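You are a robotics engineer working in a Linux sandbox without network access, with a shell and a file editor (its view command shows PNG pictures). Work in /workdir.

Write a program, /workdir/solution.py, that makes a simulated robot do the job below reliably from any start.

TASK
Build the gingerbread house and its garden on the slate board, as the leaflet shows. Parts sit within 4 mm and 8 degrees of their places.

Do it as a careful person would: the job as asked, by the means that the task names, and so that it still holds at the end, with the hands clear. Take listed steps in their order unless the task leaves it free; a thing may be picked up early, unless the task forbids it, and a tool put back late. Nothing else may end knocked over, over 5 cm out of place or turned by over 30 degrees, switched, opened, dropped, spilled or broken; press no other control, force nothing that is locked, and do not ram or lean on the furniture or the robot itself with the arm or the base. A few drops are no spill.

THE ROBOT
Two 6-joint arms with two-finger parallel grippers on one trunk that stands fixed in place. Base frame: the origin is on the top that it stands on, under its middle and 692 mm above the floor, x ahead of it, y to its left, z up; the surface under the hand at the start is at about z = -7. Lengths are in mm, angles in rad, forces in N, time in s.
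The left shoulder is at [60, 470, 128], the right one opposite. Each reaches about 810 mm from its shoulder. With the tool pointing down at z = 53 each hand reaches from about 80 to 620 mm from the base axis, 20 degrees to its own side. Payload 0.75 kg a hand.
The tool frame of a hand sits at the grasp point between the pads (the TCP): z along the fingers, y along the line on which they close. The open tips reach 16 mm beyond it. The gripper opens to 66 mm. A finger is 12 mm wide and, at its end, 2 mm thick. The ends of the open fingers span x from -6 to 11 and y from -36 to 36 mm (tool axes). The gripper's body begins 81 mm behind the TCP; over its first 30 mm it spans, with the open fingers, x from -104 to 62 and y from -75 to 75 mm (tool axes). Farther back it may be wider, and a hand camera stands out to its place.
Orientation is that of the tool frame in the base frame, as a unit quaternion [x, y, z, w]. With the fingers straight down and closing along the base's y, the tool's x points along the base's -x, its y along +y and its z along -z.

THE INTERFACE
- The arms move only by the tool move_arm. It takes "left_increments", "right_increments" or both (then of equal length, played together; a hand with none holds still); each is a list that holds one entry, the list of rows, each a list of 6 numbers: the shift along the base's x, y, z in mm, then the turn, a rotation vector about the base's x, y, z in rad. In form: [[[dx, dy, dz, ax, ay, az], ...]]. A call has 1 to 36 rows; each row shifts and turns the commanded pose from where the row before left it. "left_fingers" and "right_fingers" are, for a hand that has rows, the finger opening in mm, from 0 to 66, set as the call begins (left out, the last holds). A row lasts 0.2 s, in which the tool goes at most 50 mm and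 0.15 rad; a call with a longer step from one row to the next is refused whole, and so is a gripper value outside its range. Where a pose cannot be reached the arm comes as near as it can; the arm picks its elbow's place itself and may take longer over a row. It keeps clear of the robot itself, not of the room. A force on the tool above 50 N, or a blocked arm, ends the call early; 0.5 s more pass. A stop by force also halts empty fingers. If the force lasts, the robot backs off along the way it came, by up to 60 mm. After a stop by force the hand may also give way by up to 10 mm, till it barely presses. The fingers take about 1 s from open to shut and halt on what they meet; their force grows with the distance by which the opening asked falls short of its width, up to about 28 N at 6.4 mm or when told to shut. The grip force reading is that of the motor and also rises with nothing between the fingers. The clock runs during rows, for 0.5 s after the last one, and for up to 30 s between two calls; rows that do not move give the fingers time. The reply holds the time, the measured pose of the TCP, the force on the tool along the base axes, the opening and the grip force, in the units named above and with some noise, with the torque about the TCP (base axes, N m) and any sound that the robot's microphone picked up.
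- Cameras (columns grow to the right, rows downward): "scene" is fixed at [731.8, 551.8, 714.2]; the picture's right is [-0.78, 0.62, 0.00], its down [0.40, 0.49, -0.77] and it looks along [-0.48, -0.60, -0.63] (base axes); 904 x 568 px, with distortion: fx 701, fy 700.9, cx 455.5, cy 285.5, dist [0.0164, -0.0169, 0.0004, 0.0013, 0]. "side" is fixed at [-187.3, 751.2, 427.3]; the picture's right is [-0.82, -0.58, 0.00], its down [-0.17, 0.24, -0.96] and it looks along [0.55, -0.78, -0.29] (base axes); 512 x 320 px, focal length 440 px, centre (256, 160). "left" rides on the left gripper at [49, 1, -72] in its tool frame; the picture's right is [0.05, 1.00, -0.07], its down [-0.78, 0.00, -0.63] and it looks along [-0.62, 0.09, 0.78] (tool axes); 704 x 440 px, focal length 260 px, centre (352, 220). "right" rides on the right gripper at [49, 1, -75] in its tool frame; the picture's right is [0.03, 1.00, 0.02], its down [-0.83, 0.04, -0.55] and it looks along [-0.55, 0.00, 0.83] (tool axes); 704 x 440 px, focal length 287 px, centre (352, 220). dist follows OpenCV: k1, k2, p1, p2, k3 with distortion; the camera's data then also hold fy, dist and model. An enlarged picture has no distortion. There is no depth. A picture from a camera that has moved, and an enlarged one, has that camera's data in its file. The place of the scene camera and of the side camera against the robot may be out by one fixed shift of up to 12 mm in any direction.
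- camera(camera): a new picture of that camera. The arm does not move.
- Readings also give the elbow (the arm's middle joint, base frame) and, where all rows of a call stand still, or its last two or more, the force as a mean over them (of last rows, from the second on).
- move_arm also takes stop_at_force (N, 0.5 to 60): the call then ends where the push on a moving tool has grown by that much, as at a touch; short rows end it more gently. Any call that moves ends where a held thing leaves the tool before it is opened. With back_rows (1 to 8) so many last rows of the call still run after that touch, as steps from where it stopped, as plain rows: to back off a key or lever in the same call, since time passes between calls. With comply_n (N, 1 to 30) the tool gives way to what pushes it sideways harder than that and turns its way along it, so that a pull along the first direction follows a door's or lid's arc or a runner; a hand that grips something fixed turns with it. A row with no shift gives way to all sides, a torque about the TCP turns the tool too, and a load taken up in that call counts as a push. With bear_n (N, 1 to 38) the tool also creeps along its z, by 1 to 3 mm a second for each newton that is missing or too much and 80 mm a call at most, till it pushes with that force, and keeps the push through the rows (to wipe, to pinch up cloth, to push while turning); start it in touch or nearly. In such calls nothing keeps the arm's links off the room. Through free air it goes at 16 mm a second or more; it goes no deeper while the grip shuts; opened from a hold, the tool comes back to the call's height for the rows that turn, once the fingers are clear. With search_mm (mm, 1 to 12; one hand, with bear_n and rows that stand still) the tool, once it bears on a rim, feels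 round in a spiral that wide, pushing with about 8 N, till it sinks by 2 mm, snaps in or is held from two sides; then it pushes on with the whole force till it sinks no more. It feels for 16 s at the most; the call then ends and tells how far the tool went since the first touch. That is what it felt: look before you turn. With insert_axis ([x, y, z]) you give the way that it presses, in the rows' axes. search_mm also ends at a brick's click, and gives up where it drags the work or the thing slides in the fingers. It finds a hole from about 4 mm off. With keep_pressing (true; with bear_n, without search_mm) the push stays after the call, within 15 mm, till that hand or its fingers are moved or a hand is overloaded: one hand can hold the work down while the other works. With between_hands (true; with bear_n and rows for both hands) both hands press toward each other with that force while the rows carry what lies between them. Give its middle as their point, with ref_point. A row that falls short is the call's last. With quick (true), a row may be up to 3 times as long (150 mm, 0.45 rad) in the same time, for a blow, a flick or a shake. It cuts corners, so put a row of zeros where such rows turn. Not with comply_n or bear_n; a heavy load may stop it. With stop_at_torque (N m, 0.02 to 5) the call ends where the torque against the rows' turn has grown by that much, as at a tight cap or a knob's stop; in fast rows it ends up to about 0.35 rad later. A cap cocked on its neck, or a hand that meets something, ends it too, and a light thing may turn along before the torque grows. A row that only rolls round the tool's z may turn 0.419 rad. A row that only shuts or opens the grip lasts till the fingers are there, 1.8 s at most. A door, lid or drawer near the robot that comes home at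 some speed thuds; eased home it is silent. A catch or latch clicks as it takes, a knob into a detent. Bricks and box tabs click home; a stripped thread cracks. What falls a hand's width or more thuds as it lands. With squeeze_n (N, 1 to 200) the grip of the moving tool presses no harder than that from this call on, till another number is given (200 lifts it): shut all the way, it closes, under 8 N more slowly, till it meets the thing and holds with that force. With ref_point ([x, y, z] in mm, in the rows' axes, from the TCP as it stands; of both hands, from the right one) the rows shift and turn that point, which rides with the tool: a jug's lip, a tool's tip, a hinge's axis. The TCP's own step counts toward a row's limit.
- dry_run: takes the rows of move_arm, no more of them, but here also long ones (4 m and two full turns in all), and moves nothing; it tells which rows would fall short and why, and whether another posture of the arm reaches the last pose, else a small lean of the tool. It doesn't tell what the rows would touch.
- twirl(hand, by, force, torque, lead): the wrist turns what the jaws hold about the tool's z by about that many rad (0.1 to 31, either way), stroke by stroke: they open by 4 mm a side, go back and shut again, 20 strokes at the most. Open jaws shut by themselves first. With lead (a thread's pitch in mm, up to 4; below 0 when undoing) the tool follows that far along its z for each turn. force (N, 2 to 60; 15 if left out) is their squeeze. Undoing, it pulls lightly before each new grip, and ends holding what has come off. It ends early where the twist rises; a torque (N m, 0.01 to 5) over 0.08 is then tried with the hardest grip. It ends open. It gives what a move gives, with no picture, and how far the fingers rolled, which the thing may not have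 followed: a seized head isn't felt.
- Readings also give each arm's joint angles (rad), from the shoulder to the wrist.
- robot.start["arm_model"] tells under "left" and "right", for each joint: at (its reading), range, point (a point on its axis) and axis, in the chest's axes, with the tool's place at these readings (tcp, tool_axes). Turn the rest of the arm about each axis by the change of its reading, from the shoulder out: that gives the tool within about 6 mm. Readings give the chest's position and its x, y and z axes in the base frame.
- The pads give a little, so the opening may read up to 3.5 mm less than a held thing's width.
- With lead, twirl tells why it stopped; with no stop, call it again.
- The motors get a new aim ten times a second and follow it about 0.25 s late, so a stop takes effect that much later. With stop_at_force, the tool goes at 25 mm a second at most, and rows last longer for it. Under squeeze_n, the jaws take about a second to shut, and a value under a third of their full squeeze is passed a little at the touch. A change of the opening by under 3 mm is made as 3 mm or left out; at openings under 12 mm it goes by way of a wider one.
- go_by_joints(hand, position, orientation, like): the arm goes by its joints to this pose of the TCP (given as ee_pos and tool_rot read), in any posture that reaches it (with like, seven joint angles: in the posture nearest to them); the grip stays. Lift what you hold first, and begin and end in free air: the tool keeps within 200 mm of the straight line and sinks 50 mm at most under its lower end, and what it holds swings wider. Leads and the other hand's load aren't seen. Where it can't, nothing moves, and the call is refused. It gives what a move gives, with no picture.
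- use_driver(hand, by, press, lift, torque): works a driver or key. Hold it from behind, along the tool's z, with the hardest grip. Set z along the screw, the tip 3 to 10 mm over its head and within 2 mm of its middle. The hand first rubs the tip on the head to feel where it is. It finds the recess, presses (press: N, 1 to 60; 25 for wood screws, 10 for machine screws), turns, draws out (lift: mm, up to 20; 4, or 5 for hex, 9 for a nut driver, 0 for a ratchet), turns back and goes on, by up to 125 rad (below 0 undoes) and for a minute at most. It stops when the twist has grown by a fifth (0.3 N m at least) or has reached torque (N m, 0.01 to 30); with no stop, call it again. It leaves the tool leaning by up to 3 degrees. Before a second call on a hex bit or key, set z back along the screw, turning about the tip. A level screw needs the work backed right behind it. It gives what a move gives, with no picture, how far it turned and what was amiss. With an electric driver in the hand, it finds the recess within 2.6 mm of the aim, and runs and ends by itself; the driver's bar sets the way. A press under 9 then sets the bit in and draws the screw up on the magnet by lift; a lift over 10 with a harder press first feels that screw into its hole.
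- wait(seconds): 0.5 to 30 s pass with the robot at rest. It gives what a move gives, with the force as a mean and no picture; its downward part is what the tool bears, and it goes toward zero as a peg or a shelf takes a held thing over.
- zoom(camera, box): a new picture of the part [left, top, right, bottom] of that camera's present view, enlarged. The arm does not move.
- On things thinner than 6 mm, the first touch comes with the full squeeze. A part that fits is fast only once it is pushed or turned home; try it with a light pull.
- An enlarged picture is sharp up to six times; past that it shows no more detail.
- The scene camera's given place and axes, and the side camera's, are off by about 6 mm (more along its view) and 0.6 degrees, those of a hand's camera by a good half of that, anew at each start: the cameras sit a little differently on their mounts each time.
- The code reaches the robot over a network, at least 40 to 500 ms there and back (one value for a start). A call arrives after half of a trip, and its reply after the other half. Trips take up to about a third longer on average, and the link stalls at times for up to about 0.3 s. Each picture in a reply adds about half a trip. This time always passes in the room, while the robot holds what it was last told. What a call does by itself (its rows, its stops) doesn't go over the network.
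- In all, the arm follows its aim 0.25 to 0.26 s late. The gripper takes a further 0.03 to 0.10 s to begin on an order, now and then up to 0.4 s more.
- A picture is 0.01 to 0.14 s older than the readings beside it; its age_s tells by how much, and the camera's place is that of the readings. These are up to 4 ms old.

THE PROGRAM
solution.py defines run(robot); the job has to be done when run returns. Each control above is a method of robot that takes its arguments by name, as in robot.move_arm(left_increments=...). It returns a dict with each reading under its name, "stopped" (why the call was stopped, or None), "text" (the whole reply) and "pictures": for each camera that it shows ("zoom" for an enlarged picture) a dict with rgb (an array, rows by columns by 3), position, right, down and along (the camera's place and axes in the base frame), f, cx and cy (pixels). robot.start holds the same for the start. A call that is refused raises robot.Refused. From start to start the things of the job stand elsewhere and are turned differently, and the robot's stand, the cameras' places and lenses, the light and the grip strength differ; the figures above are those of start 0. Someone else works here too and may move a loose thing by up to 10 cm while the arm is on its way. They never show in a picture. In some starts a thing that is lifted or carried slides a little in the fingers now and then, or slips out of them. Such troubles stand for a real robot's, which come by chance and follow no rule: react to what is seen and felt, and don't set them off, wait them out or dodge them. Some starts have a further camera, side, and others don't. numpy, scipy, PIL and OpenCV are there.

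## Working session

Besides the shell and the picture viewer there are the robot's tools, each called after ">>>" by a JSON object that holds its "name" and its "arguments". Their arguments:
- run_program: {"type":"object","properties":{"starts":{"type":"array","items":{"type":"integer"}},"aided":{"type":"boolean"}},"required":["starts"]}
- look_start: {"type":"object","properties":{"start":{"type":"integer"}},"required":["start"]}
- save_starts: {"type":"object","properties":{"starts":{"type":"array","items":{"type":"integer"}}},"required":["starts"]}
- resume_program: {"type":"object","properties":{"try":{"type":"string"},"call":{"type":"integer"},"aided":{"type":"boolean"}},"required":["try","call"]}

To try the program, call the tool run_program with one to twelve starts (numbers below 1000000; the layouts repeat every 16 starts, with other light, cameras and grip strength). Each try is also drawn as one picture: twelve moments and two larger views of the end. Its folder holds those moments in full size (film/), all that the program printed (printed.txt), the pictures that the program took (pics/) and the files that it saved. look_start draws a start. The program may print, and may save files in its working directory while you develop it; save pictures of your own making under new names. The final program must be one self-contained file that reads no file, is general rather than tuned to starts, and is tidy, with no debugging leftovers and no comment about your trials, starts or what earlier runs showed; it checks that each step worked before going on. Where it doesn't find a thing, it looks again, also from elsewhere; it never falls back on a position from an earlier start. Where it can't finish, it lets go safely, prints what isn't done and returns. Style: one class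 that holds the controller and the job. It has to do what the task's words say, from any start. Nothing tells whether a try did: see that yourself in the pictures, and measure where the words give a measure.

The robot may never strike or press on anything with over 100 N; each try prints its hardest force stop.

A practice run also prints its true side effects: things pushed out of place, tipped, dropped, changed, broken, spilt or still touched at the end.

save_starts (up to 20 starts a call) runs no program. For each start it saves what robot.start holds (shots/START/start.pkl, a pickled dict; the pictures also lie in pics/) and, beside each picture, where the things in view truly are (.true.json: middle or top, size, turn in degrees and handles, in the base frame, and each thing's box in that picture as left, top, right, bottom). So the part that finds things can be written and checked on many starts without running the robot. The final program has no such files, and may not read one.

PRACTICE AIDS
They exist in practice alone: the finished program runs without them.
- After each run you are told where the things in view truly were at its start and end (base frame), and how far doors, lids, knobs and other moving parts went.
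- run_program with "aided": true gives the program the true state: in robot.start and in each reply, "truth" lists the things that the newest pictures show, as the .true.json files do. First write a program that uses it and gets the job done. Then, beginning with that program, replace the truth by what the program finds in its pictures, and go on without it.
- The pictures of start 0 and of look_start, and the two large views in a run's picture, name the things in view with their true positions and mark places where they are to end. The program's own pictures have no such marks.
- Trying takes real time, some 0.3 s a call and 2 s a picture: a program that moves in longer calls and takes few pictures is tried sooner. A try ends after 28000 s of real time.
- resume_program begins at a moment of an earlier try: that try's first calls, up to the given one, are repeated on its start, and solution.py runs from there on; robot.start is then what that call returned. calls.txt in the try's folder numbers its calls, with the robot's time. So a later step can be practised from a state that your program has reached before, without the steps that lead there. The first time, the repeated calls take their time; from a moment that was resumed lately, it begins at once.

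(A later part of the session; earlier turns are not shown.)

```bash
cd /workdir && sed -n 100,160p src/20_shapes.py; cat src/70_move.py src/80_plan.py
```

```text
                  middle=(box.min(0) + box.max(0)) / 2, edges=np.concatenate([solid.edges for solid in solids]),
                  stuff=np.repeat([solid.stuff for solid in solids], counts),
                  bevel=np.repeat([solid.bevel for solid in solids], counts), **more)


def rim_balls(polygon, radius, spacing):
    """Balls (x, y, z, radius) along a polygon in x and z."""
    points = np.concatenate([np.linspace(a, b, int(length(b - a) / spacing) + 1, endpoint=False)
                             for a, b in zip(polygon, np.roll(polygon, -1, 0))])
    return np.insert(points, (1, 2), (0, radius), axis=1)


def biscuit(half, holds):
    """A biscuit from the right half of its outline; holds are the spots (x, z) fit for the pads."""
    polygon = np.array(half + [(-x, z) for x, z in half[::-1] if x > 0], float)
    hull = polygon[ConvexHull(polygon).vertices]
    return make_shape([prism(polygon, THICK, GINGER)], holds=holds + [(-x, z) for x, z in holds if x > 0],
                      rim=rim_balls(hull - THICK / 2 * unit(hull - hull.mean(0)), THICK / 2, 13))


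def slot(x, mouth, end):
    """The outline of a chamfered slot, from its left lip to its right one."""
    lip = mouth + 2.2 * np.sign(end - mouth)
    return [(x - 5.5, mouth), (x - 3.9, lip), (x - 3.9, end), (x + 3.9, end), (x + 3.9, lip), (x + 5.5, mouth)]


def rack_shape(width, pitch, contents, gap=7.6):
    slots = (np.arange(len(contents)) - (len(contents) - 1) / 2) * pitch
    end = slots[-1] + 14
    solids = [block((0, 0, RACK_FLOOR / 2), (width, 2 * end, RACK_FLOOR), WOOD, spacing=5, bevel=1.0)]
    for y0, y1 in zip(np.r_[-end, slots + gap / 2], np.r_[slots - gap / 2, end]):
        solids.append(block((0, (y0 + y1) / 2, (RACK_FLOOR + RACK_TOP) / 2), (width, y1 - y0, RACK_TOP - RACK_FLOOR),
                            WOOD, spacing=5, bevel=1.0))
    return make_shape(solids, [block((0, 0, RACK_TOP / 2), (width, 2 * end, RACK_TOP), WOOD, spacing=50)],
                      slots=slots, contents=contents)


def standing(x, y, quarter=0):
    return shift((x, y, SLAB)) @ turn(2, quarter * np.pi / 2)


def sloping(side):
    return standing(0, 40, side) @ shift(135 * Z) @ turn(0, -np.pi / 4) @ shift((0, -3.8, -88.6))


# The leaflet's steps: each part's kind, its place on the board, and how high above that place its foot
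# meets a clip or a slot on the way down.
LEAFLET = [
    [("toadstool", standing(-42, -62), (9,))] + [("fence", standing(x, -108), (9,)) for x in (-68, 68)],
    [("lower tree half", standing(x, -52), (9,)) for x in (-110, 110)],
    [("upper tree half", standing(x, -52, 1), (84, 42)) for x in (-110, 110)],
    [("side wall", standing(x, 40, 1), (9,)) for x in (-48, 48)],
    [("gable", standing(0, y), (80, 40)) for y in (-12, 92)],
    [("roof panel", sloping(side), ()) for side in (-1, 1)],
    [("candy stick", standing(0, 40, 1) @ shift(136.2 * Z), ())],
]
# Poses against their places at which parts may be let go where the fingers have no room to follow them home.
RELEASES = {"upper tree half": shift(np.outer((0, 9, 15, 18), Z)),
            "roof panel": shift(Z) @ turn(0, np.radians([1, 5, 8, 11, 14])),
            "candy stick": shift(np.outer((1, 2.5, 4, 5.5), Z))}
# The middles of the leaflet's prints, on its card.

    # ------------------------------------------------------------------------------------------ moving

    def aim(self, arm, q, effort):
        """The command that holds these joint readings with this effort, but for the arm's own lead."""
        return self.as_read(arm, q + np.clip(effort, -joint_slack(q), joint_slack(q)) - SAG * joint_loads(q))

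    def rows_for(self, arm, way):
        """The rows that lead through these joint readings, with each joint's friction taken up."""
        rows, sense = [], np.zeros(6)
        for before, q in zip([arm.q, *way], way):
            sense = np.clip(sense + (q - before) / 0.002, -1, 1)
            aim = self.aim(arm, q, sense * joint_slack(q))
            aim = shift(aim[:3, 3]) @ twist(arm.lead) @ shift(-aim[:3, 3]) @ aim
            row = step_between(arm.command, aim)
            count = int(max(length(row[:3]) / 49, length(row[3:]) / 0.149)) + 1
            rows += [row / count] * count
            arm.command = aim
            arm.lead_doubt += length((q - before) * JOINT_REACH) / 250
        return np.array(rows)

    def play(self, moves, touching=False, **options):
        """Runs the rows of one arm or of both together. Unless it may be touching something, an arm learns
        how far its command has to lead it. Raises RuntimeError if an arm was stopped."""
        count = max(len(rows) for _, rows in moves)
        padded = {arm.name + "_increments": np.pad(rows, ((0, count - len(rows)), (0, 0))) for arm, rows in moves}
        for first in range(0, count, 36):
            batch = {key: [rows[first:first + 36].tolist()] for key, rows in padded.items()}
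            reply = self.robot.move_arm(**batch, **options)
            halted = reply["stopped"] or "out of reach" in reply["text"]
            if halted:
                break
        for arm in self.arms:
            self.read(arm, reply)
        for arm, _ in moves:
            self.forget(arm.index[24:], JOINT_NOISE)
            if halted:
                arm.command, arm.lead_doubt = self.as_read(arm, arm.q), 100.0
            if halted or not (touching or self.pressure(arm) > TOUCH):
                arm.lead_doubt /= arm.lead_doubt + 1
                arm.lead += arm.lead_doubt * (step_between(self.aim(arm, arm.q, arm.effort), arm.command) - arm.lead)
        if halted:
            raise RuntimeError("an arm was stopped: %s" % (reply["stopped"] or "out of reach"))
        if not touching and any(self.pressure(arm) > 2.5 * TOUCH for arm, _ in moves):
            raise RuntimeError("an arm came down on something")

    def lever(self, arm):
        return length(link_frames(arm.q)[5, :2, 3])

    def pressure(self, arm):
        """How hard the hand presses down, from the shoulder's torque beyond its friction."""
        return (arm.effort - joint_slack(arm.q))[1] * STIFFNESS[1] * 1000 / self.lever(arm)

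    def set_fingers(self, arm, opening):
        """Opens the fingers so far, or at 0 shuts them gently, and waits till they are at rest."""
        for _ in range(4):
            gap = arm.gap
            if abs(gap - opening) > 2:
                self.play([(arm, np.zeros((1, 6)))], True, squeeze_n=200 if gap > 13 < opening else SQUEEZE,
                          **{arm.name + "_fingers": opening})
            if abs(arm.gap - gap) < 1:
                break

    def paced(self, arm, nodes, pace=42.0):
        """Joint readings along straight lines through the nodes, a row apart, with a soft start and end."""
        fine = np.concatenate([np.linspace(a, b, 40) for a, b in zip([arm.q, *nodes], nodes)])
        poses = self.as_read(arm, fine)
        steps = step_between(poses[:-1], poses[1:])
        gone = np.r_[0, np.cumsum(np.maximum(length(steps[:, :3]) / pace, length(steps[:, 3:]) / 0.145) + 1e-9)]
        ramp = np.arange(1, int(gone[-1]) + 4) / 3
        marks = np.cumsum(np.minimum(np.minimum(ramp, ramp[::-1]), 1))
        return np.stack([np.interp(marks / marks[-1] * gone[-1], gone, joint) for joint in fine.T], -1)

    def steer(self, arm, tool, touching=False):
        """Moves the tool straight towards this true pose; gives what is left of the way."""
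        start = self.tool(arm)
        step = step_between(start, tool)
        count = int(max(length(step[:3]) / 7, length(step[3:]) / 0.08)) + 1
        way = self.joints_for(arm, blend(start, tool, np.arange(count + 1) / count))
        self.play([(arm, self.rows_for(arm, way[1:] + arm.q - way[0]))], touching)
        return step_between(self.tool(arm), tool)

    def settle(self, arm, tool, tolerance, touching=False):
        """Steers the tool until it is within the tolerances along its own x, y and z, or bears on something."""
        for _ in range(4):
            left = step_between(self.tool(arm), tool)
            there = (np.abs(left[:3] @ tool[:3, :3]) < tolerance).all() and length(left[3:]) < 0.015
            if there or self.pressure(arm) > TOUCH:
                break
            self.steer(arm, tool, touching)

    def lower(self, arm, tool_at, start, end, boldness=1.0):
        """Lowers the tool from level to level, by strides that are harmless for the arm's stiffness at this
        reach. Tells whether it got to the end without being held up."""
        stride = boldness * np.clip(self.lever(arm) ** 2 / 50e3, 1.8, 3.6)
        for level in np.linspace(start, end, int(max(start - end, 0) / stride) + 2)[1:]:
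            if all(self.pressure_after(arm, tool_at(level)) > 6.4 for _ in range(2)):
                return False
        return True

    def pressure_after(self, arm, tool):
        """Steers the tool; gives how hard it then presses, with each mm that it stays too high counted as 2 N."""
        return -2 * self.steer(arm, tool, True)[2] + self.pressure(arm)

    # --------------------------------------------------------------------------------------- clearances

    def hand_balls(self, gap, part=None, seat=None):
        """Balls that fill the fingers, and outline the part that they hold at this seat."""
        balls = finger_balls(gap)
        if part is None:
            return balls
        rim = carry(seat, part.shape.rim[:, :3] * self.scale)
        load = np.concatenate([rim, np.broadcast_to(part.shape.rim[:, 3:], rim.shape[:-1] + (1,))], -1)
        return np.concatenate([np.broadcast_to(balls, rim.shape[:-2] + balls.shape), load], -2)

    def body(self, arm, q, hand=None):
        """The centres and radii of balls that fill the arm at these joint readings; its hand is as it is
        now unless other balls are given for it."""
        if hand is None:
            hand = self.hand_balls(arm.gap, arm.held, arm.held and inverse(self.tool(arm)) @ self.pose(arm.held))
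        links = self.links(arm, q)
        frames = links[:, LINK_BALLS[:, 0].astype(int)]
        centres = (frames[..., :3, :3] @ LINK_BALLS[:, 1:4, None])[..., 0] + frames[..., :3, 3]
        radii = np.r_[LINK_BALLS[:, 4] + 3, hand.reshape(-1, *hand.shape[-2:])[0, :, 3]]
        return np.concatenate([centres, carry(links[:, 5], hand[..., :3])], 1), radii

    def room_at(self, points):
        """How far the points are from what the map holds."""
        cells = (points - np.r_[MAP_LOW, self.table + ROOM_CELL / 2]) / ROOM_CELL
        mapped = ndimage.map_coordinates(self.room, np.moveaxis(cells, -1, 0), order=1, mode="nearest")
        return np.minimum(mapped, MAP_HIGH[1] + 60 - np.abs(points[..., 1]))

    def clearance(self, arm, q, hand=None, spared=(), alone=False):
        """How far the arm keeps from everything but the spared things, at each of these joint readings.
        Unless it is alone, that includes the other arm and the postures which that arm has claimed."""
        centres, radii = self.body(arm, q, hand)
        free = np.minimum(centres[..., 2] - self.table, self.room_at(centres))
        own = length(centres[:, FIRST_HAND:, None] - centres[:, None, :FIRST_FOREARM]) - radii[:FIRST_FOREARM]
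        free[:, FIRST_HAND:] = np.minimum(free[:, FIRST_HAND:], own.min(-1))
        reach = np.broadcast_to(radii + 40, free.shape)
        for thing in self.things:
            if thing.arm is None and not among(thing, spared):
                near = length(centres - self.middle(thing)) < length(thing.shape.high - thing.shape.middle) + reach
                local = carry(inverse(self.model(thing)), centres[near])
                free[near] = np.minimum(free[near], shape_distance(thing.shape, local, reach[near]) * self.scale)
        if not alone:
            other = self.other(arm)
            stands, widths = self.body(other, np.r_[[other.q], other.claim])
            for stand in stands:
                free = np.minimum(free, (cdist(centres.reshape(-1, 3), stand) - widths).min(1).reshape(free.shape))
        return np.minimum((free - radii)[:, FIRST_MOVING:].min(1), 45)

    def crowded(self, arm, q):
        """Whether the other arm leaves this one too little room at these joint readings."""
        return self.clearance(arm, q[None])[0] < min(self.clearance(arm, q[None], alone=True)[0] - 1, BERTH)

    def high_postures(self, arm, count):
        """Random joint readings with the hand well above the table."""
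        places = self.random.uniform((150, -120, 190), (480, 520, 360), (count, 3)) * (1, arm.side, 1)
        outward = np.arctan2(places[:, 1] - arm.shoulder[1, 3], places[:, 0] - arm.shoulder[0, 3])
        lean, roll = self.random.uniform((0, -2.6), (1.0, 2.6), (count, 2)).T
        q = self.joints_for(arm, shift(places) @ turn(2, outward) @ turn(1, np.pi - lean) @ turn(2, roll))
        return q[joint_room(q) > 0.05]

    def route(self, arm, goal, alone=False, care=0.75):
        """The corners of a clear path to these joint readings, or None."""
        ends = np.array([arm.q, goal])
        tools = self.links(arm, ends)[:, 5]
        near = [shift(up * Z) @ tools @ shift(-back * Z) for up in (0, 30, 70, 120, 180) for back in (0, 40, 90)][1:]
        raised = [ends - (0, angle, 0, 0, 0, 0) for angle in (0.2, 0.4)]
        near = np.concatenate([self.joints_for(arm, np.concatenate(near))] + raised)
        far = self.high_postures(arm, 40)
        far[::2, 5] = ends[:, 5].mean()
        nodes = np.r_[ends, near[joint_room(near) > 0], far[joint_room(far) > 0]]
        free = self.clearance(arm, nodes, alone=alone)
        kept = (free > min(free[:2].min() + 2, BERTH) * care / 0.75) | (np.arange(len(nodes)) < 2)
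        nodes, free = nodes[kept], free[kept]
        spans = cdist(nodes * JOINT_REACH, nodes * JOINT_REACH)
        costs, checked = spans + 25, set()
        for _ in range(150):
            before = dijkstra(costs, indices=0, return_predecessors=True)[1]
            if before[1] < 0:
                break
            path = [1]
            while path[0]:
                path.insert(0, before[path[0]])
            for a, b in set(zip(path, path[1:])) - checked:
                shares = np.linspace(0, 1, int(spans[a, b] / 12) + 3)
                way = nodes[a] + np.outer(shares, nodes[b] - nodes[a])
                needed = np.minimum(free[a] + 0.06 * spans[a, b] * shares, free[b] + 0.06 * spans[a, b] * shares[::-1])
                needed = np.minimum(np.minimum(care * needed, needed) - 1, BERTH)
                if joint_room(way).min() < min(0, joint_room(ends).min()) or (
                        self.clearance(arm, way, alone=alone) < needed)[1:-1].any():
                    costs[a, b] = costs[b, a] = np.inf
                    break
                checked.add((a, b))
            else:
                return nodes[path[1:]]
        return self.route(arm, goal, alone, care / 2) if care > 0.5 else None

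    def travel(self, arm, *goals, meeting=False):
        """Takes the arm to the first of these joint readings that it can get to. Unless they are to meet,
        the other arm makes way if it has to."""
        for goal in goals:
            if meeting or not self.crowded(arm, goal):
                nodes = self.route(arm, goal)
                if nodes is not None:
                    break
        else:
            nodes = None if meeting else self.route(arm, goals[0], alone=True)
            if nodes is None:
                raise RuntimeError("no clear way for the %s arm" % arm.name)
            self.make_way(self.other(arm), self.paced(arm, nodes)[::-2])
        self.play([(arm, self.rows_for(arm, self.paced(arm, nodes)))])

    def approach(self, arm, tools, meeting=False):
        """Takes the tool to the first of these poses, with the other arm clear of all of them."""
        postures = self.joints_for(arm, np.array(tools))
        other, arm.claim = self.other(arm), postures
        crowded = self.crowded(other, other.q)
        arm.claim = postures[:0]
        if crowded and not meeting:
            self.make_way(other, postures)
        self.travel(arm, postures[0], meeting=meeting)
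        return postures

    def make_way(self, arm, postures):
        """Moves the arm clear of these postures of the other one."""
        other = self.other(arm)
        claim, other.claim = other.claim, np.r_[other.claim, postures]
        spots = np.r_[[arm.q], self.high_postures(arm, 200)]
        costs = length((spots - arm.q) * JOINT_REACH) - 30 * self.clearance(arm, spots)
        other.claim = claim[:0]
        nodes = next((nodes for nodes in (self.route(arm, spot) for spot in spots[np.argsort(costs)[:4]])
                      if nodes is not None), None)
        other.claim = claim
        if nodes is None:
            raise RuntimeError("the %s arm can't make way" % arm.name)
        if length(nodes[-1] - arm.q):
            self.play([(arm, self.rows_for(arm, self.paced(arm, nodes)))])

    # ---------------------------------------------------------------------------------------- planning

    def grips(self, shape):
        """The ways to hold a part: the tool's poses in its frame, their costs, and which pairs leave room
        for both hands at once. The second half are the first ones turned about the part's upright axis."""
        if not hasattr(shape, "grips"):
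            pads, leans = np.insert(shape.holds, 1, 0, axis=1) * self.scale, np.radians(np.arange(-90, 91, 10))
            poses = (shift(pads)[:, None] @ turn(1, np.pi + leans) @ shift(-PAD)).reshape(-1, 4, 4)
            outline = carry(inverse(poses), shape.edges[:, 0] * self.scale) - PAD
            depth = (-outline[..., 2] * (np.abs(outline[..., 0]) < 9)).max(1)
            costs = (np.abs(pads[:, :1]) / 70 + 0.5 * leans ** 2).ravel() + np.exp(-depth / 12)
            fit = (depth < STANDOFF - 16) & (outline[..., 2].min(1) > -62)
            poses = np.r_[poses[fit], turn(2, np.pi) @ poses[fit]]
            hands = carry(poses, rim_balls(np.array(HAND_OUTLINE), 0, 30)[:, :3])
            apart = np.min([polygon_distance(self.hand_outline, carry(back, hands)) for back in inverse(poses)], -1)
            shape.grips = Record(poses=poses, costs=np.tile(costs[fit], 2), apart=np.minimum(apart, apart.T))
        return shape.grips

    def strain(self, arm, tools, hand, spared=(), least=1.0):
        """The cost of going through tool poses, given by stage and by candidate: infinite where one is out of
        reach or leaves less than the least clearance, and raised where it comes near to that."""
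        q = self.joints_for(arm, tools)
        room, costs = joint_room(q).min(0), np.full(tools.shape[1], np.inf)
        fit = (room > 0) & (np.ptp(q, axis=0).max(-1) < 1.5)
        if fit.any():
            hand = hand[fit] if hand.ndim == 3 else hand
            free = np.min([self.clearance(arm, stage[fit], hand, spared, alone=True) for stage in q], 0)
            costs[fit] = np.where(free > least, 2 * np.exp((least - free) / (3 + least)), np.inf)
        return costs + 1.5 * np.exp(-np.abs(room) / 0.1) + np.exp((0.36 - q[..., 2].min(0)) / 0.2)

    def pick_costs(self, arm, part):
        """For each grip, the cost of taking the part with it; a part in a hand has only the grip that it is in."""
        tools = self.pose(part) @ self.grips(part.shape).poses
        if part.arm:
            misses = length(step_between(tools, self.tool(arm)) * (1, 1, 1, 60, 60, 60))
            return np.where((misses == misses.min()) & (part.arm is arm), 0, np.inf)
        top = self.lift_height(part)
        stages = [tools @ shift(-back * Z) for back in (0, 18, STANDOFF)]
        stages += [shift(up * Z) @ tools for up in (top / 2, top)]
        return self.strain(arm, np.array(stages), finger_balls(self.opening(part)), [part])

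    def lift_height(self, part):
        return max(part.place.gates if part.place else (), default=12) * self.scale + 24

    def opening(self, part):
        return OPENING + (part.shape.high[1] - THICK / 2) * 2

    def site(self, place):
        return self.pose(place.on) @ self.sized(place.pose) if place.on else place.pose

    def retreat(self, tool, back, place):
        """The tool's pose, or poses, drawn back so far from a part that was let go at this place. A roof panel
        rests on the lower finger, which therefore leaves up the slope so as not to drag it aside."""
        if place and place.kind == "roof panel":
            uphill = np.cross(self.site(place)[:3, 0], tool[..., :3, 1])
            return shift(back * uphill * np.sign(uphill[..., 2:])) @ tool
        return tool @ shift(-back * Z)

    def place_costs(self, arm, place, part):
        """For each grip, the cost of setting the part down with it, and where against the place it is let go."""
        grips = self.grips(part.shape).poses
        costs, ends = np.full(len(grips), np.inf), np.tile(np.eye(4), (len(grips), 1, 1))
        fingers = np.concatenate([finger_balls(self.opening(part) - less) for less in (7, 12)])
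        for rank, end in enumerate(RELEASES.get(place.kind, [np.eye(4)])):
            tools = self.site(place) @ end @ grips
            top = max(place.gates, default=0) * self.scale + 28 - end[2, 3]
            stages = [self.retreat(tools, back, place) for back in (0, 18, STANDOFF)]
            stages += [shift(up * Z) @ tools for up in (top / 2, top)]
            cost = self.strain(arm, np.array(stages), fingers, [part]) + 0.25 * rank
            ends[cost < costs], costs = end, np.minimum(cost, costs)
        return costs, ends

    def plan(self, place, part):
        """The cheapest way of the part to its place, as a cost, a chain of (arm, grip) with a handover between
        each two, and the pose against the place at which the part is let go."""
        grips = self.grips(part.shape)
        count = len(grips.poses)
        busy = np.array([[np.inf if arm.held and arm.held is not part else 0] for arm in self.arms])
        costs, ends = map(np.array, zip(*(self.place_costs(arm, place, part) for arm in self.arms)))
        turned = np.roll(costs, count // 2, 1)
        ends = np.where((turned < costs)[..., None, None], np.roll(ends, count // 2, 1) @ turn(2, np.pi), ends)
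        handover = np.where(grips.apart > 5, 2.2 + 2 * np.exp((5 - grips.apart) / 4), np.inf)
        ahead = [np.minimum(costs, turned) + grips.costs + busy]  # by the count of handovers still to come
        for _ in range(2):
            ahead.append((handover + ahead[-1][::-1, None]).min(-1) + 0.6 * grips.costs + busy)
        total = np.array(ahead) + [self.pick_costs(arm, part) for arm in self.arms]
        left, side, grip = np.unravel_index(total.argmin(), total.shape)
        chain = [(self.arms[side], grip)]
        for later in ahead[:left][::-1]:
            side = 1 - side
            grip = (handover[grip] + later[side]).argmin()
            chain.append((self.arms[side], grip))
        return Record(cost=total.min(), place=place, part=part, chain=chain, end=ends[side, grip])

    def meeting(self, giver, grip):
        """The giver's joint readings at which the other hand can take its part with this grip."""
        part, taker = giver.held, self.other(giver)
        held = inverse(self.pose(part)) @ self.tool(giver)
        down, across = unit(held[:3, 2] + grip[:3, 2]), unit(grip[:3, 2] - held[:3, 2]) * giver.side
        middle = shift((held[:3, 3] + grip[:3, 3]) / 2)
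        middle[:3, :3] = np.c_[np.cross(down, across), across, -down]
        spots = self.random.uniform((190, -120, 170, -0.5, -1.2, -0.7), (460, 120, 330, 0.5, 0.4, 0.7), (400, 6))
        poses = twist(spots) @ inverse(middle)
        costs = self.strain(giver, np.array([poses @ held, poses @ held @ shift(-STANDOFF * Z)]),
                            self.hand_balls(OPENING, part, inverse(held)), least=12)
        costs += self.strain(taker, np.array([poses @ grip, poses @ grip @ shift(-STANDOFF * Z)]),
                             finger_balls(OPENING), least=12)
        if not np.isfinite(costs.min()):
            raise RuntimeError("no room to hand the %s over" % part.kind)
        return self.joints_for(giver, poses[(costs + 0.4 * np.abs(spots[:, 4])).argmin()] @ held)

    def viewpoint(self, arm, points, facing, groups, taken=()):
        """The few joint readings from which the arm's camera best sees each group of things about these points.
        It should look along the direction facing, or against it, and not as in the pictures already taken."""
        camera, middle = self.cameras[arm.name], points.mean(0)
        nearest = 140 + 0.7 * length(points - middle).max()
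        heading, dip, roll, distance = self.random.uniform((-np.pi, 0.2, -np.pi, nearest),
                                                           (np.pi, 1.4, np.pi, 520), (4000, 4)).T
        rays = shift(middle) @ turn(2, heading) @ turn(1, np.pi / 2 + dip) @ shift(-np.outer(distance, Z))
        q = self.joints_for(arm, rays @ turn(2, roll) @ turn(0, -0.25) @ inverse(camera.mount))
        worth = (2 * np.minimum(np.abs(rays[:, :3, 2] @ facing), 0.7) - distance / 250
                 - length((q - arm.q) * JOINT_REACH) / 900)
        for picture in taken:
            worth -= np.exp(-length(unit(middle - picture.pose[:3, 3]) - rays[:, :3, 2]) / 0.4)
        best = np.flatnonzero(joint_room(q) > 0.05)
        best = best[np.argsort(-worth[best])[:250]]
        best = best[self.clearance(arm, q[best], finger_balls(WIDE)) > 22][:36:3]
        if not len(best):
            raise RuntimeError("no view for the %s hand" % arm.name)
        other = self.other(arm)
        for i in best:
            view = Record(pose=self.lens_pose(camera, q[i]), f=camera.f * 2, centre=camera.centre * 2,
                          size=camera.size * 2, stands=[(arm, q[i], WIDE), (other, other.q, other.gap)])
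            for group in groups:
                shown = [track.points for track in self.outlines(view, group)] + [np.zeros((0, 3))]
                worth[i] += np.log(8 + (cdist(np.concatenate(shown), points).min(1) < 40).sum())
        return q[best[np.argsort(-worth[best])[:4]]]
```

```bash
cd /workdir && cat src/85_look.py
```

```text
    # ----------------------------------------------------------------------------------------- looking

    def overview(self):
        """Takes both hands along their stations over the table and gives the pictures."""
        pictures = []
        for x, y, z, heading, lean, roll in STATIONS:
            goals = []
            for arm in self.arms:
                angles = self.random.normal(np.radians((heading * arm.side, 180 + lean, roll * arm.side)), 0.04)
                tool = shift((x, y * arm.side, z)) @ turn(2, angles[0]) @ turn(1, angles[1]) @ turn(0, angles[2])
                goals.append((arm, solve_joints(inverse(arm.shoulder) @ tool)))
            if self.rooms and (not pictures or any(arm.held for arm in self.arms)):
                for arm, goal in goals:
                    if self.clearance(arm, goal[None], alone=True) > BERTH:
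                        self.travel(arm, goal)
                    if not arm.held:
                        self.set_fingers(arm, WIDE)
            else:
                self.play([(arm, self.rows_for(arm, self.paced(arm, [goal]))) for arm, goal in goals])
            pictures += [self.snap(arm.name) for arm in self.arms]
        return pictures

    def survey(self):
        """Finds the board, the racks, all parts and whatever stands in the way."""
        pictures, whole = self.overview(), self.snap("scene")
        if not (self.find_again(self.board, pictures) or self.find_board(pictures + [whole])):
            raise RuntimeError("the board was not found")
        for rack in self.racks:
            if not (self.find_again(rack, pictures) or self.find_rack(rack, pictures + [whole])):
                raise RuntimeError("the %s was not found" % rack.kind)
        self.fuse_each(pictures, [self.board] + self.racks)
        unread = [rack for rack in self.racks if not rack.studied]
        for rack in unread:
            self.read_rack(rack, rack.stock, self.best_views(pictures, rack, 4))
        for camera in self.cameras.values():
            if not camera.sound:
                self.find_camera(camera)
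        if whole.camera.sound:
            self.locate([whole])
            pictures.append(whole)
        if not (self.candy.arm or self.in_place(self.candy) or self.find_candy(pictures)):
            self.remove(self.candy)
        self.find_leaflet(pictures)
        self.find_rest(pictures)
        self.map_room(pictures)
        for rack in unread:
            self.study_rack(rack)
        self.surveyed = True

    def outline_points(self, thing):
        return carry(self.model(thing), thing.shape.edges[::max(1, len(thing.shape.edges) // 60), 0])

    def study_rack(self, rack):
        """Takes close views of a rack until it is sure which part stands in which slot."""
        arm, pictures, things = self.arms[int(self.middle(rack)[1] < 0)], [], [rack] + rack.stock
        while len(pictures) < 4:
            points = np.concatenate([self.outline_points(thing) for thing in things])
            self.travel(arm, *self.viewpoint(arm, points, self.pose(rack)[:3, 1] * 1.4, [rack.stock], pictures))
            pictures.append(self.snap(arm.name, points))
            self.fuse(pictures[-1:], [rack, self.board])
            if len(pictures) > 1 and self.read_rack(rack, rack.stock, pictures) > 60:
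                break
        self.fuse_each(pictures, things)
        for part in rack.stock:
            part.slot = Record(kind="slot", on=rack, pose=shift(part.seat[:3, 3] * (0, 1, 1)),
                               gates=(RACK_TOP - RACK_FLOOR,), play=IN_SLOT)
        rack.studied = True

    def seen(self, *things):
        """Whether the last look recognised these things, taken together."""
        shown = sum(thing.shown for thing in things)
        return shown >= 12 and self.matches(things) > 0.42 * shown

    def matches(self, things):
        return sum(thing.shown * thing.matched for thing in things)

    def look(self, names, points, subject=None):
        """Fits the things about these points to new pictures. The subject, a held part or a thing on the table is
        searched for if it matches poorly; any other thing that does so is noted as missed."""
        pictures = [self.snap(name, points) for name in names if self.cameras[name].sound]
        pictures = [picture for picture in pictures if picture]
        things = [thing for thing in self.things
                  if thing.shape.stuff.any() and self.distances(thing, points).min() < 60]
        for thing in self.things:
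            thing.shown = 0
        prior = self.state, self.covariance
        self.fuse(pictures, things)
        for thing in sorted(things, key=lambda thing: bool(thing.on)):
            if thing is subject or not thing.on:
                prior = self.follow_up(thing, things, pictures, prior)
        for thing in things:
            if thing.shown > 80:
                thing.missed = thing.matched < 0.3
        return pictures

    def follow_up(self, thing, things, pictures, prior):
        """Searches for a thing that seems to have been displaced, in those pictures that don't show it edge on,
        and keeps the find if the things then fit clearly better. Gives the prior for any further fit."""
        group, frame, seat = [thing] + self.riders(thing), self.pose(thing) @ shift(thing.pivot), thing.seat
        shown, matches = sum(other.shown for other in group), self.matches(things)
        if shown - self.matches(group) < max(18, 0.3 * shown):
            return prior
        views = [picture for picture in pictures if thing.shape.stuff[0] != GINGER
                 or abs(unit(self.middle(thing) - picture.pose[:3, 3]) @ frame[:3, 1]) > 0.25]
        motion, score = self.search(group, views, frame, thing.play[1])
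        if score < max(self.search(group, views, frame, np.zeros(6), 10)[1] + 0.12, 0.3):
            return prior
        before = self.state, self.covariance, [(other.shown, other.matched) for other in things]
        thing.seat = seat @ twist(self.state[thing.index]) @ inverse(frame) @ motion @ frame
        self.state, self.covariance = moved = prior[0].copy(), prior[1].copy()
        self.state[thing.index] = 0
        self.loosen(thing.index, thing.play[1] / 10)
        self.fuse(pictures, things)
        shown = sum(other.shown for other in group)
        if self.matches(things) - matches > max(18, 0.18 * shown) and self.matches(group) > 0.6 * shown:
            return moved
        thing.seat, self.state, self.covariance = seat, *before[:2]
        for other, result in zip(things, before[2]):
            other.shown, other.matched = result
        return prior

    def examine(self, arm, points, facing, groups, helpers=(), pictures=None):
        """Looks from up to three new places, until each group of things has been recognised."""
        pictures = [] if pictures is None else pictures
        for _ in range(3):
            self.travel(arm, *self.viewpoint(arm, points, facing, groups, pictures))
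            self.set_fingers(arm, WIDE)
            pictures += self.look(helpers or [arm.name], points, groups[0][0])
            if all(self.seen(*group) for group in groups):
                return True
        return False

    def misfit(self, part, pose):
        """How far the part is from this pose, either way round, in units of what is allowed."""
        middle = shift(part.shape.middle * self.scale)
        steps = step_between(pose @ turn(2, np.array([0, np.pi])) @ middle, self.pose(part) @ middle)
        if part is self.candy:
            steps[:, 3:] = np.cross(pose[:3, 0], self.pose(part)[:3, 0])
        return max(length(steps[0, :3]) / 4, length(steps[:, 3:]).min() / np.radians(8))

    def in_place(self, part):
        return among(part.place, self.places) and not part.astray

    def doubtful(self):
        """The parts that count as placed, but no longer seem to sit well."""
        return [part for part in self.parts if self.in_place(part) and not self.covered(part)
                and (part.missed or self.misfit(part, self.site(part.place)) > TOLERATED)]

    def covered(self, part):
        """Whether a part of a later step sits on this one."""
        later = [other for other in self.parts if self.in_place(other) and other.place.step > part.place.step]
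        return any(self.distances(part, carry(self.model(other), other.shape.edges[:, 0])).min() < 3 for other in later)

    def inspect(self, part, place):
        """Looks afresh from two sides whether the part is at this place, and how it sits there."""
        site, pictures = self.site(place), []
        self.note_placed(part, place)
        self.loosen(part.index, 2 * IN_PLACE[0])
        arm = min(self.arms, key=lambda arm: (bool(arm.held), length(self.tool(arm)[:3, 3] - site[:3, 3])))
        points = self.outline_points(part)
        if sum(self.examine(arm, points, site[:3, 1], [[part]], self.cameras, pictures) for _ in range(2)):
            part.astray, part.missed = self.misfit(part, site) > TOLERATED, False
        else:
            self.remove(part)

    def seek(self, part):
        """Looks for a lost biscuit in its slot and in the places that are open to it."""
        for place in [part.slot] + [place for place in self.due_places() if place.kind == part.kind]:
            if not self.knows(part):
                self.inspect(part, place)
                if part.matched < 0.6:
                    self.remove(part)
        if not self.knows(part):
            self.surveyed = False
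            raise RuntimeError("a %s is lost" % part.kind)

    def review(self):
        """Looks over the whole board with each hand."""
        parts, pictures = self.riders(self.board), []
        for part in parts:
            self.loosen(part.index, IN_PLACE[0])
        for arm, facing in zip(self.arms, self.pose(self.board)[:3, :2].T):
            self.examine(arm, np.array([self.middle(part) for part in parts]), facing, [[self.board] + parts],
                         self.cameras, pictures)
        self.reviewed = True
```

```bash
cd /workdir && cat src/90_job.py
```

```text
    # ----------------------------------------------------------------------------------------- the job

    def grasp(self, arm, part, grip):
        """Takes hold of the part, where it stands or from the other hand."""
        def tool_at(back):
            return self.pose(part) @ grip @ shift(-back * Z)

        if not self.examine(arm, self.outline_points(part), self.pose(part)[:3, 1], [[part]]):
            self.surveyed = False
            raise RuntimeError("the %s is not where it was" % part.kind)
        self.set_fingers(arm, self.opening(part))
        giver, holder, lift = part.arm, part.on, shift(self.lift_height(part) * Z)
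        self.approach(arm, [tool_at(STANDOFF), tool_at(0), lift @ tool_at(0)], meeting=bool(giver))
        self.look([arm.name], self.outline_points(part), part)
        company = [holder] + self.riders(holder) if holder else []
        if not (self.seen(part) or self.seen(*company)) or self.miss(arm, tool_at(STANDOFF)) > 25:
            raise RuntimeError("the %s has been moved" % part.kind)
        self.steer(arm, tool_at(STANDOFF - 10))
        self.settle(arm, tool_at(STANDOFF - 12), (4, 2, 6))
        self.steer(arm, tool_at(8))
        if part is self.candy:
            self.settle(arm, tool_at(5), (2, 1.2, 1.5))
            if not self.lower(arm, tool_at, 5, 0):
                self.steer(arm, self.tool(arm) @ shift(-Z), True)
        else:
            self.settle(arm, tool_at(0), (2, 0.8, 1.5))
            if self.miss(arm, tool_at(0)) > 5:
                raise RuntimeError("the fingers did not get round the %s" % part.kind)
        self.set_fingers(arm, 0)
        if abs(arm.gap - 2 * part.shape.high[1] * self.scale) > 3.5:
            raise RuntimeError("the fingers missed the %s" % part.kind)
        lifted = lift @ self.tool(arm)
        self.note_held(arm, part, grip)
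        if giver:
            self.withdraw(giver, part)
        else:
            self.steer(arm, shift(6 * Z) @ self.tool(arm), True)
            self.steer(arm, lifted)
        if holder:
            self.loosen(holder.index, 3 * NUDGED)

    def note_held(self, arm, part, grip):
        """The fingers have squared the part up between them, and left it as it was in their plane."""
        pivot = carry(inverse(self.pose(part)) @ self.tool(arm), PAD) * (1, 0, 1)
        slip = step_between(np.eye(4), shift(-pivot) @ grip @ inverse(self.tool(arm)) @ self.pose(part) @ shift(pivot))
        pose = self.tool(arm) @ inverse(grip) @ shift(pivot) @ twist(slip * (1, 0, 1, 0, 1, 0)) @ shift(-pivot)
        self.put(part, pose, IN_HAND, arm=arm, pivot=pivot)

    def note_placed(self, part, place):
        self.put(part, self.site(place), place.play, on=place.on)
        part.place, part.astray = place, False

    def miss(self, arm, tool):
        return length(step_between(self.tool(arm), tool)[:3])

    def withdraw(self, arm, part):
        self.set_fingers(arm, self.opening(part) - 4)
        start = self.tool(arm)
        for back in (8, STANDOFF):
            self.steer(arm, self.retreat(start, back, part.place))

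    def set_down(self, arm, place, end):
        """Guides the held part into its place by sight, lets go of it there and looks how it sits."""
        part, watcher = arm.held, self.other(arm)
        groups = [[part], [place.on] + self.riders(place.on)] if place.on else [[part]]
        gates = [gate * self.scale - end[2, 3] for gate in place.gates] or [4]

        def tool_at(level):
            return shift(level * Z) @ self.site(place) @ end @ inverse(self.pose(part)) @ self.tool(arm)

        def height():
            return self.middle(part)[2] - carry(self.site(place) @ end, part.shape.middle * self.scale)[2]

        def scene():
            points = self.outline_points(part)
            return np.r_[points, carry(self.site(place) @ inverse(self.pose(part)), points)]

        def check():
            self.loosen(part.index, IN_HAND[0] / 3)
            self.look(self.cameras, scene())
            if not all(self.seen(*group) for group in groups) or self.miss(arm, tool_at(height())) > 15:
                raise RuntimeError("the %s or its place has moved" % part.kind)

        def passes(gate):
            if not self.lower(arm, tool_at, gate + 1, max(gate - 6, 1)):
                return False
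            if gate > gates[-1]:
                check()
            return height() < gate - 1.5

        stages = [tool_at(level) for level in (gates[0] + 26, gates[0] / 2, 0)]
        arm.claim = self.approach(arm, stages + [self.retreat(stages[-1], STANDOFF, place)])
        if watcher.held:
            check()
        elif not self.examine(watcher, scene(), self.site(place)[:3, 1], groups, self.cameras):
            self.surveyed = self.seen(*groups[-1])
            raise RuntimeError("the %s and its place were not both seen" % part.kind)
        arm.claim = arm.claim[:0]
        if self.miss(arm, tool_at(gates[0] + 26)) > 25:
            raise RuntimeError("the %s or its place has moved" % part.kind)
        self.steer(arm, tool_at(gates[0] + 17))
        self.steer(arm, tool_at(gates[0] + 10))
        for gate, floor in zip(gates, [gate + 8 for gate in gates[1:]] + [3]):
            for attempt in range(4):
                self.steer(arm, tool_at(gate + 4), gate < gates[0])
                check()
                if (attempt or gate == gates[0]) and among(place, self.places) and self.doubtful():
                    raise RuntimeError("a part that was in its place has shifted")
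                self.settle(arm, tool_at(gate + 3), (1.5, 1, 2.5), gate < gates[0])
                if passes(gate) or not place.gates:
                    break
                for thing in groups[-1]:
                    self.loosen(thing.index, thing.play[0] / 2 * self.seen(thing))
            else:
                raise RuntimeError("the %s did not go in" % part.kind)
            if gate - 8 > floor and not self.lower(arm, tool_at, gate - 6, floor, 2.5):
                raise RuntimeError("the %s stuck" % part.kind)
        for _ in range(3):
            self.lower(arm, tool_at, height(), 0)
            check()
            if height() < 1.5:
                break
        if height() > 3.5:
            raise RuntimeError("the %s did not go all the way down" % part.kind)
        self.note_placed(part, place)
        self.withdraw(arm, part)
        self.loosen(groups[-1][0].index, NUDGED)
        self.look(self.cameras, scene(), part)
        if self.in_place(part) and (part.shown < 40 or part.matched < 0.6):
            self.inspect(part, place)

    def carry_out(self, plan):
        """Takes a part from hand to hand and to its place. A grip that gives trouble is less liked from then on."""
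        part, grips = plan.part, self.grips(plan.part.shape)
        try:
            for arm, grip in plan.chain:
                if part.arm is self.other(arm):
                    self.travel(part.arm, self.meeting(part.arm, grips.poses[grip]))
                if part.arm is not arm:
                    self.grasp(arm, part, grips.poses[grip])
            self.set_down(arm, plan.place, plan.end)
        except RuntimeError:
            grips.costs[grip] += 0.4
            raise

    def open_places(self):
        filled = [part.place for part in self.parts if self.in_place(part)]
        return [place for place in self.places if not among(place, filled)]

    def due_places(self):
        """The open places of the leaflet's first step that isn't done."""
        waiting = self.open_places()
        return [place for place in waiting if place.step == waiting[0].step]

    def bare_spots(self, part):
        """Poses of the part on the bare table, the nearest first."""
        spots = twist(self.random.uniform((120, -480, 0, 0, 0, -np.pi), (480, 480, 0, 0, 0, np.pi), (300, 6)))
        spots = [spot for spot in shift(self.table * Z) @ spots
                 if self.room_at(carry(spot, part.shape.rim[:, :3])).min() > 45 and self.gap_around(part, spot) > 35]
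        return sorted(spots, key=lambda spot: length(spot[:3, 3] - self.middle(part)))

    def places_aside(self, part):
        """Where the part can be put out of the way: its slot in the rack, or for the candy the bare table."""
        if part is not self.candy:
            return [part.slot]
        return [Record(kind="table", on=None, pose=spot, gates=(), play=LYING) for spot in self.bare_spots(part)[:4]]

    def candy_hinders(self, place):
        """Whether the candy stick lies at another part's place, or takes up a hand when that place is due."""
        if place.kind == self.candy.kind or not self.knows(self.candy):
            return False
        points = carry(inverse(self.site(place)), self.outline_points(self.candy))
        return bool(self.candy.arm) or shape_distance(self.shapes[place.kind], points).min() < 20

    def wanted_moves(self):
        """Lists of (place, part) to choose the next move from, the most urgent list first."""
        due = self.due_places()
        if any(self.candy_hinders(place) for place in due):
            yield [(place, self.candy) for place in self.places_aside(self.candy)]
        free = [part for part in self.parts if self.knows(part) and not self.in_place(part)]
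        moves = [(place, part) for place in due for part in free if place.kind == part.kind]
        yield [(place, part) for place, part in moves if part.place is place]
        moves = [(place, part) for place, part in moves if not among(place, [other.place for other in free])]
        yield [(place, part) for place, part in moves if part.arm]
        yield [(place, part) for part in free if part.arm for place in self.places_aside(part)]
        yield moves

    def next_plan(self):
        for moves in self.wanted_moves():
            for self.room in self.rooms:
                plan = min((self.plan(*move) for move in moves), key=lambda plan: plan.cost, default=None)
                if plan and np.isfinite(plan.cost):
                    return plan
        self.room, self.surveyed = self.rooms[0], False
        raise RuntimeError("no %s can be got at" % self.due_places()[0].kind)

    def back_off(self):
        """Takes both hands clear of whatever they are at, and notes a part that has left the fingers."""
        for arm in self.arms:
            arm.claim = arm.claim[:0]
            if arm.held and arm.gap < 2.5:
                self.remove(arm.held)
                self.surveyed = False
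            if not arm.held and arm.gap < OPENING - 5:
                self.set_fingers(arm, OPENING)
        for arm in sorted(self.arms, key=lambda arm: bool(arm.held)) if self.rooms else ():
            start = self.tool(arm)
            for way in (6, 20, 45, 70, 95, 120):
                goal = shift(way * Z) @ start if arm.held else start @ shift(-way * Z)
                q = self.joints_for(arm, goal)
                here, there = self.clearance(arm, np.array([arm.q, q]))
                if here > 12 or there < min(here, 0) - 4 or joint_room(q) < -0.05:
                    break
                self.steer(arm, goal, way < 10)

    def advance(self):
        """Looks again at whatever is in doubt, and then makes the next move."""
        if not self.surveyed or (self.knows(self.candy) and self.candy.missed and not self.candy.on):
            self.survey()
        for part in self.doubtful():
            self.inspect(part, part.place)
        for part in self.parts:
            if part is not self.candy and not self.knows(part):
                self.seek(part)
        if self.open_places():
            self.reviewed = False
            self.carry_out(self.next_plan())
        elif not self.reviewed:
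            self.review()

    def attempt(self, action, *arguments):
        """Runs the action, and tells whether it went without trouble."""
        try:
            action(*arguments)
        except (RuntimeError, ValueError, self.robot.Refused) as trouble:
            print("Trouble: %s" % trouble)
            return False
        return True

    def build(self):
        """Works through the leaflet; after a trouble it backs off and goes on from what it then finds."""
        calm, patience = True, 18
        for _ in range(60):
            calm = (calm or self.attempt(self.back_off)) and self.attempt(self.advance)
            if not calm:
                patience -= 1 if self.surveyed else 3
            if patience <= 0 or (self.reviewed and not self.open_places() and not self.doubtful()):
                break
        if not calm:
            self.attempt(self.back_off)

    def put_aside(self, arm):
        """Sets the held part down out of the way, by sight."""
        plan = min((self.plan(place, arm.held) for place in self.places_aside(arm.held)), key=lambda plan: plan.cost)
        if np.isfinite(plan.cost):
            self.carry_out(plan)

    def let_go(self, arm):
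        """Sets the held part down on the bare table, by touch."""
        part = arm.held
        tools = np.array(self.bare_spots(part)) @ inverse(self.pose(part)) @ self.tool(arm)
        tool = tools[self.strain(arm, np.array([tools, shift(40 * Z) @ tools]), finger_balls(OPENING)).argmin()]
        self.approach(arm, [shift(40 * Z) @ tool, tool])
        self.lower(arm, lambda level: shift(level * Z) @ tool, 40, 0)
        self.remove(part)
        self.withdraw(arm, part)

    def park(self, arm):
        home = self.joints_for(arm, shift((260, 330 * arm.side, 310)) @ turn(1, np.pi))
        self.travel(arm, home, *self.high_postures(arm, 6))

    def finish(self):
        """Puts down whatever is still held, takes the hands clear of the work and tells what isn't done."""
        for action, arm in itertools.product((self.put_aside, self.let_go), self.arms):
            if arm.held and not self.attempt(action, arm):
                self.attempt(self.back_off)
        for arm in self.arms if self.rooms else ():
            self.attempt(self.park, arm)
        missing = [place.kind for place in self.open_places()]
        print("Not done: " + ", ".join(missing) if missing else "All parts are in their places.")


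def run(robot):
    builder = Builder(robot)
    builder.build()
    builder.finish()
```

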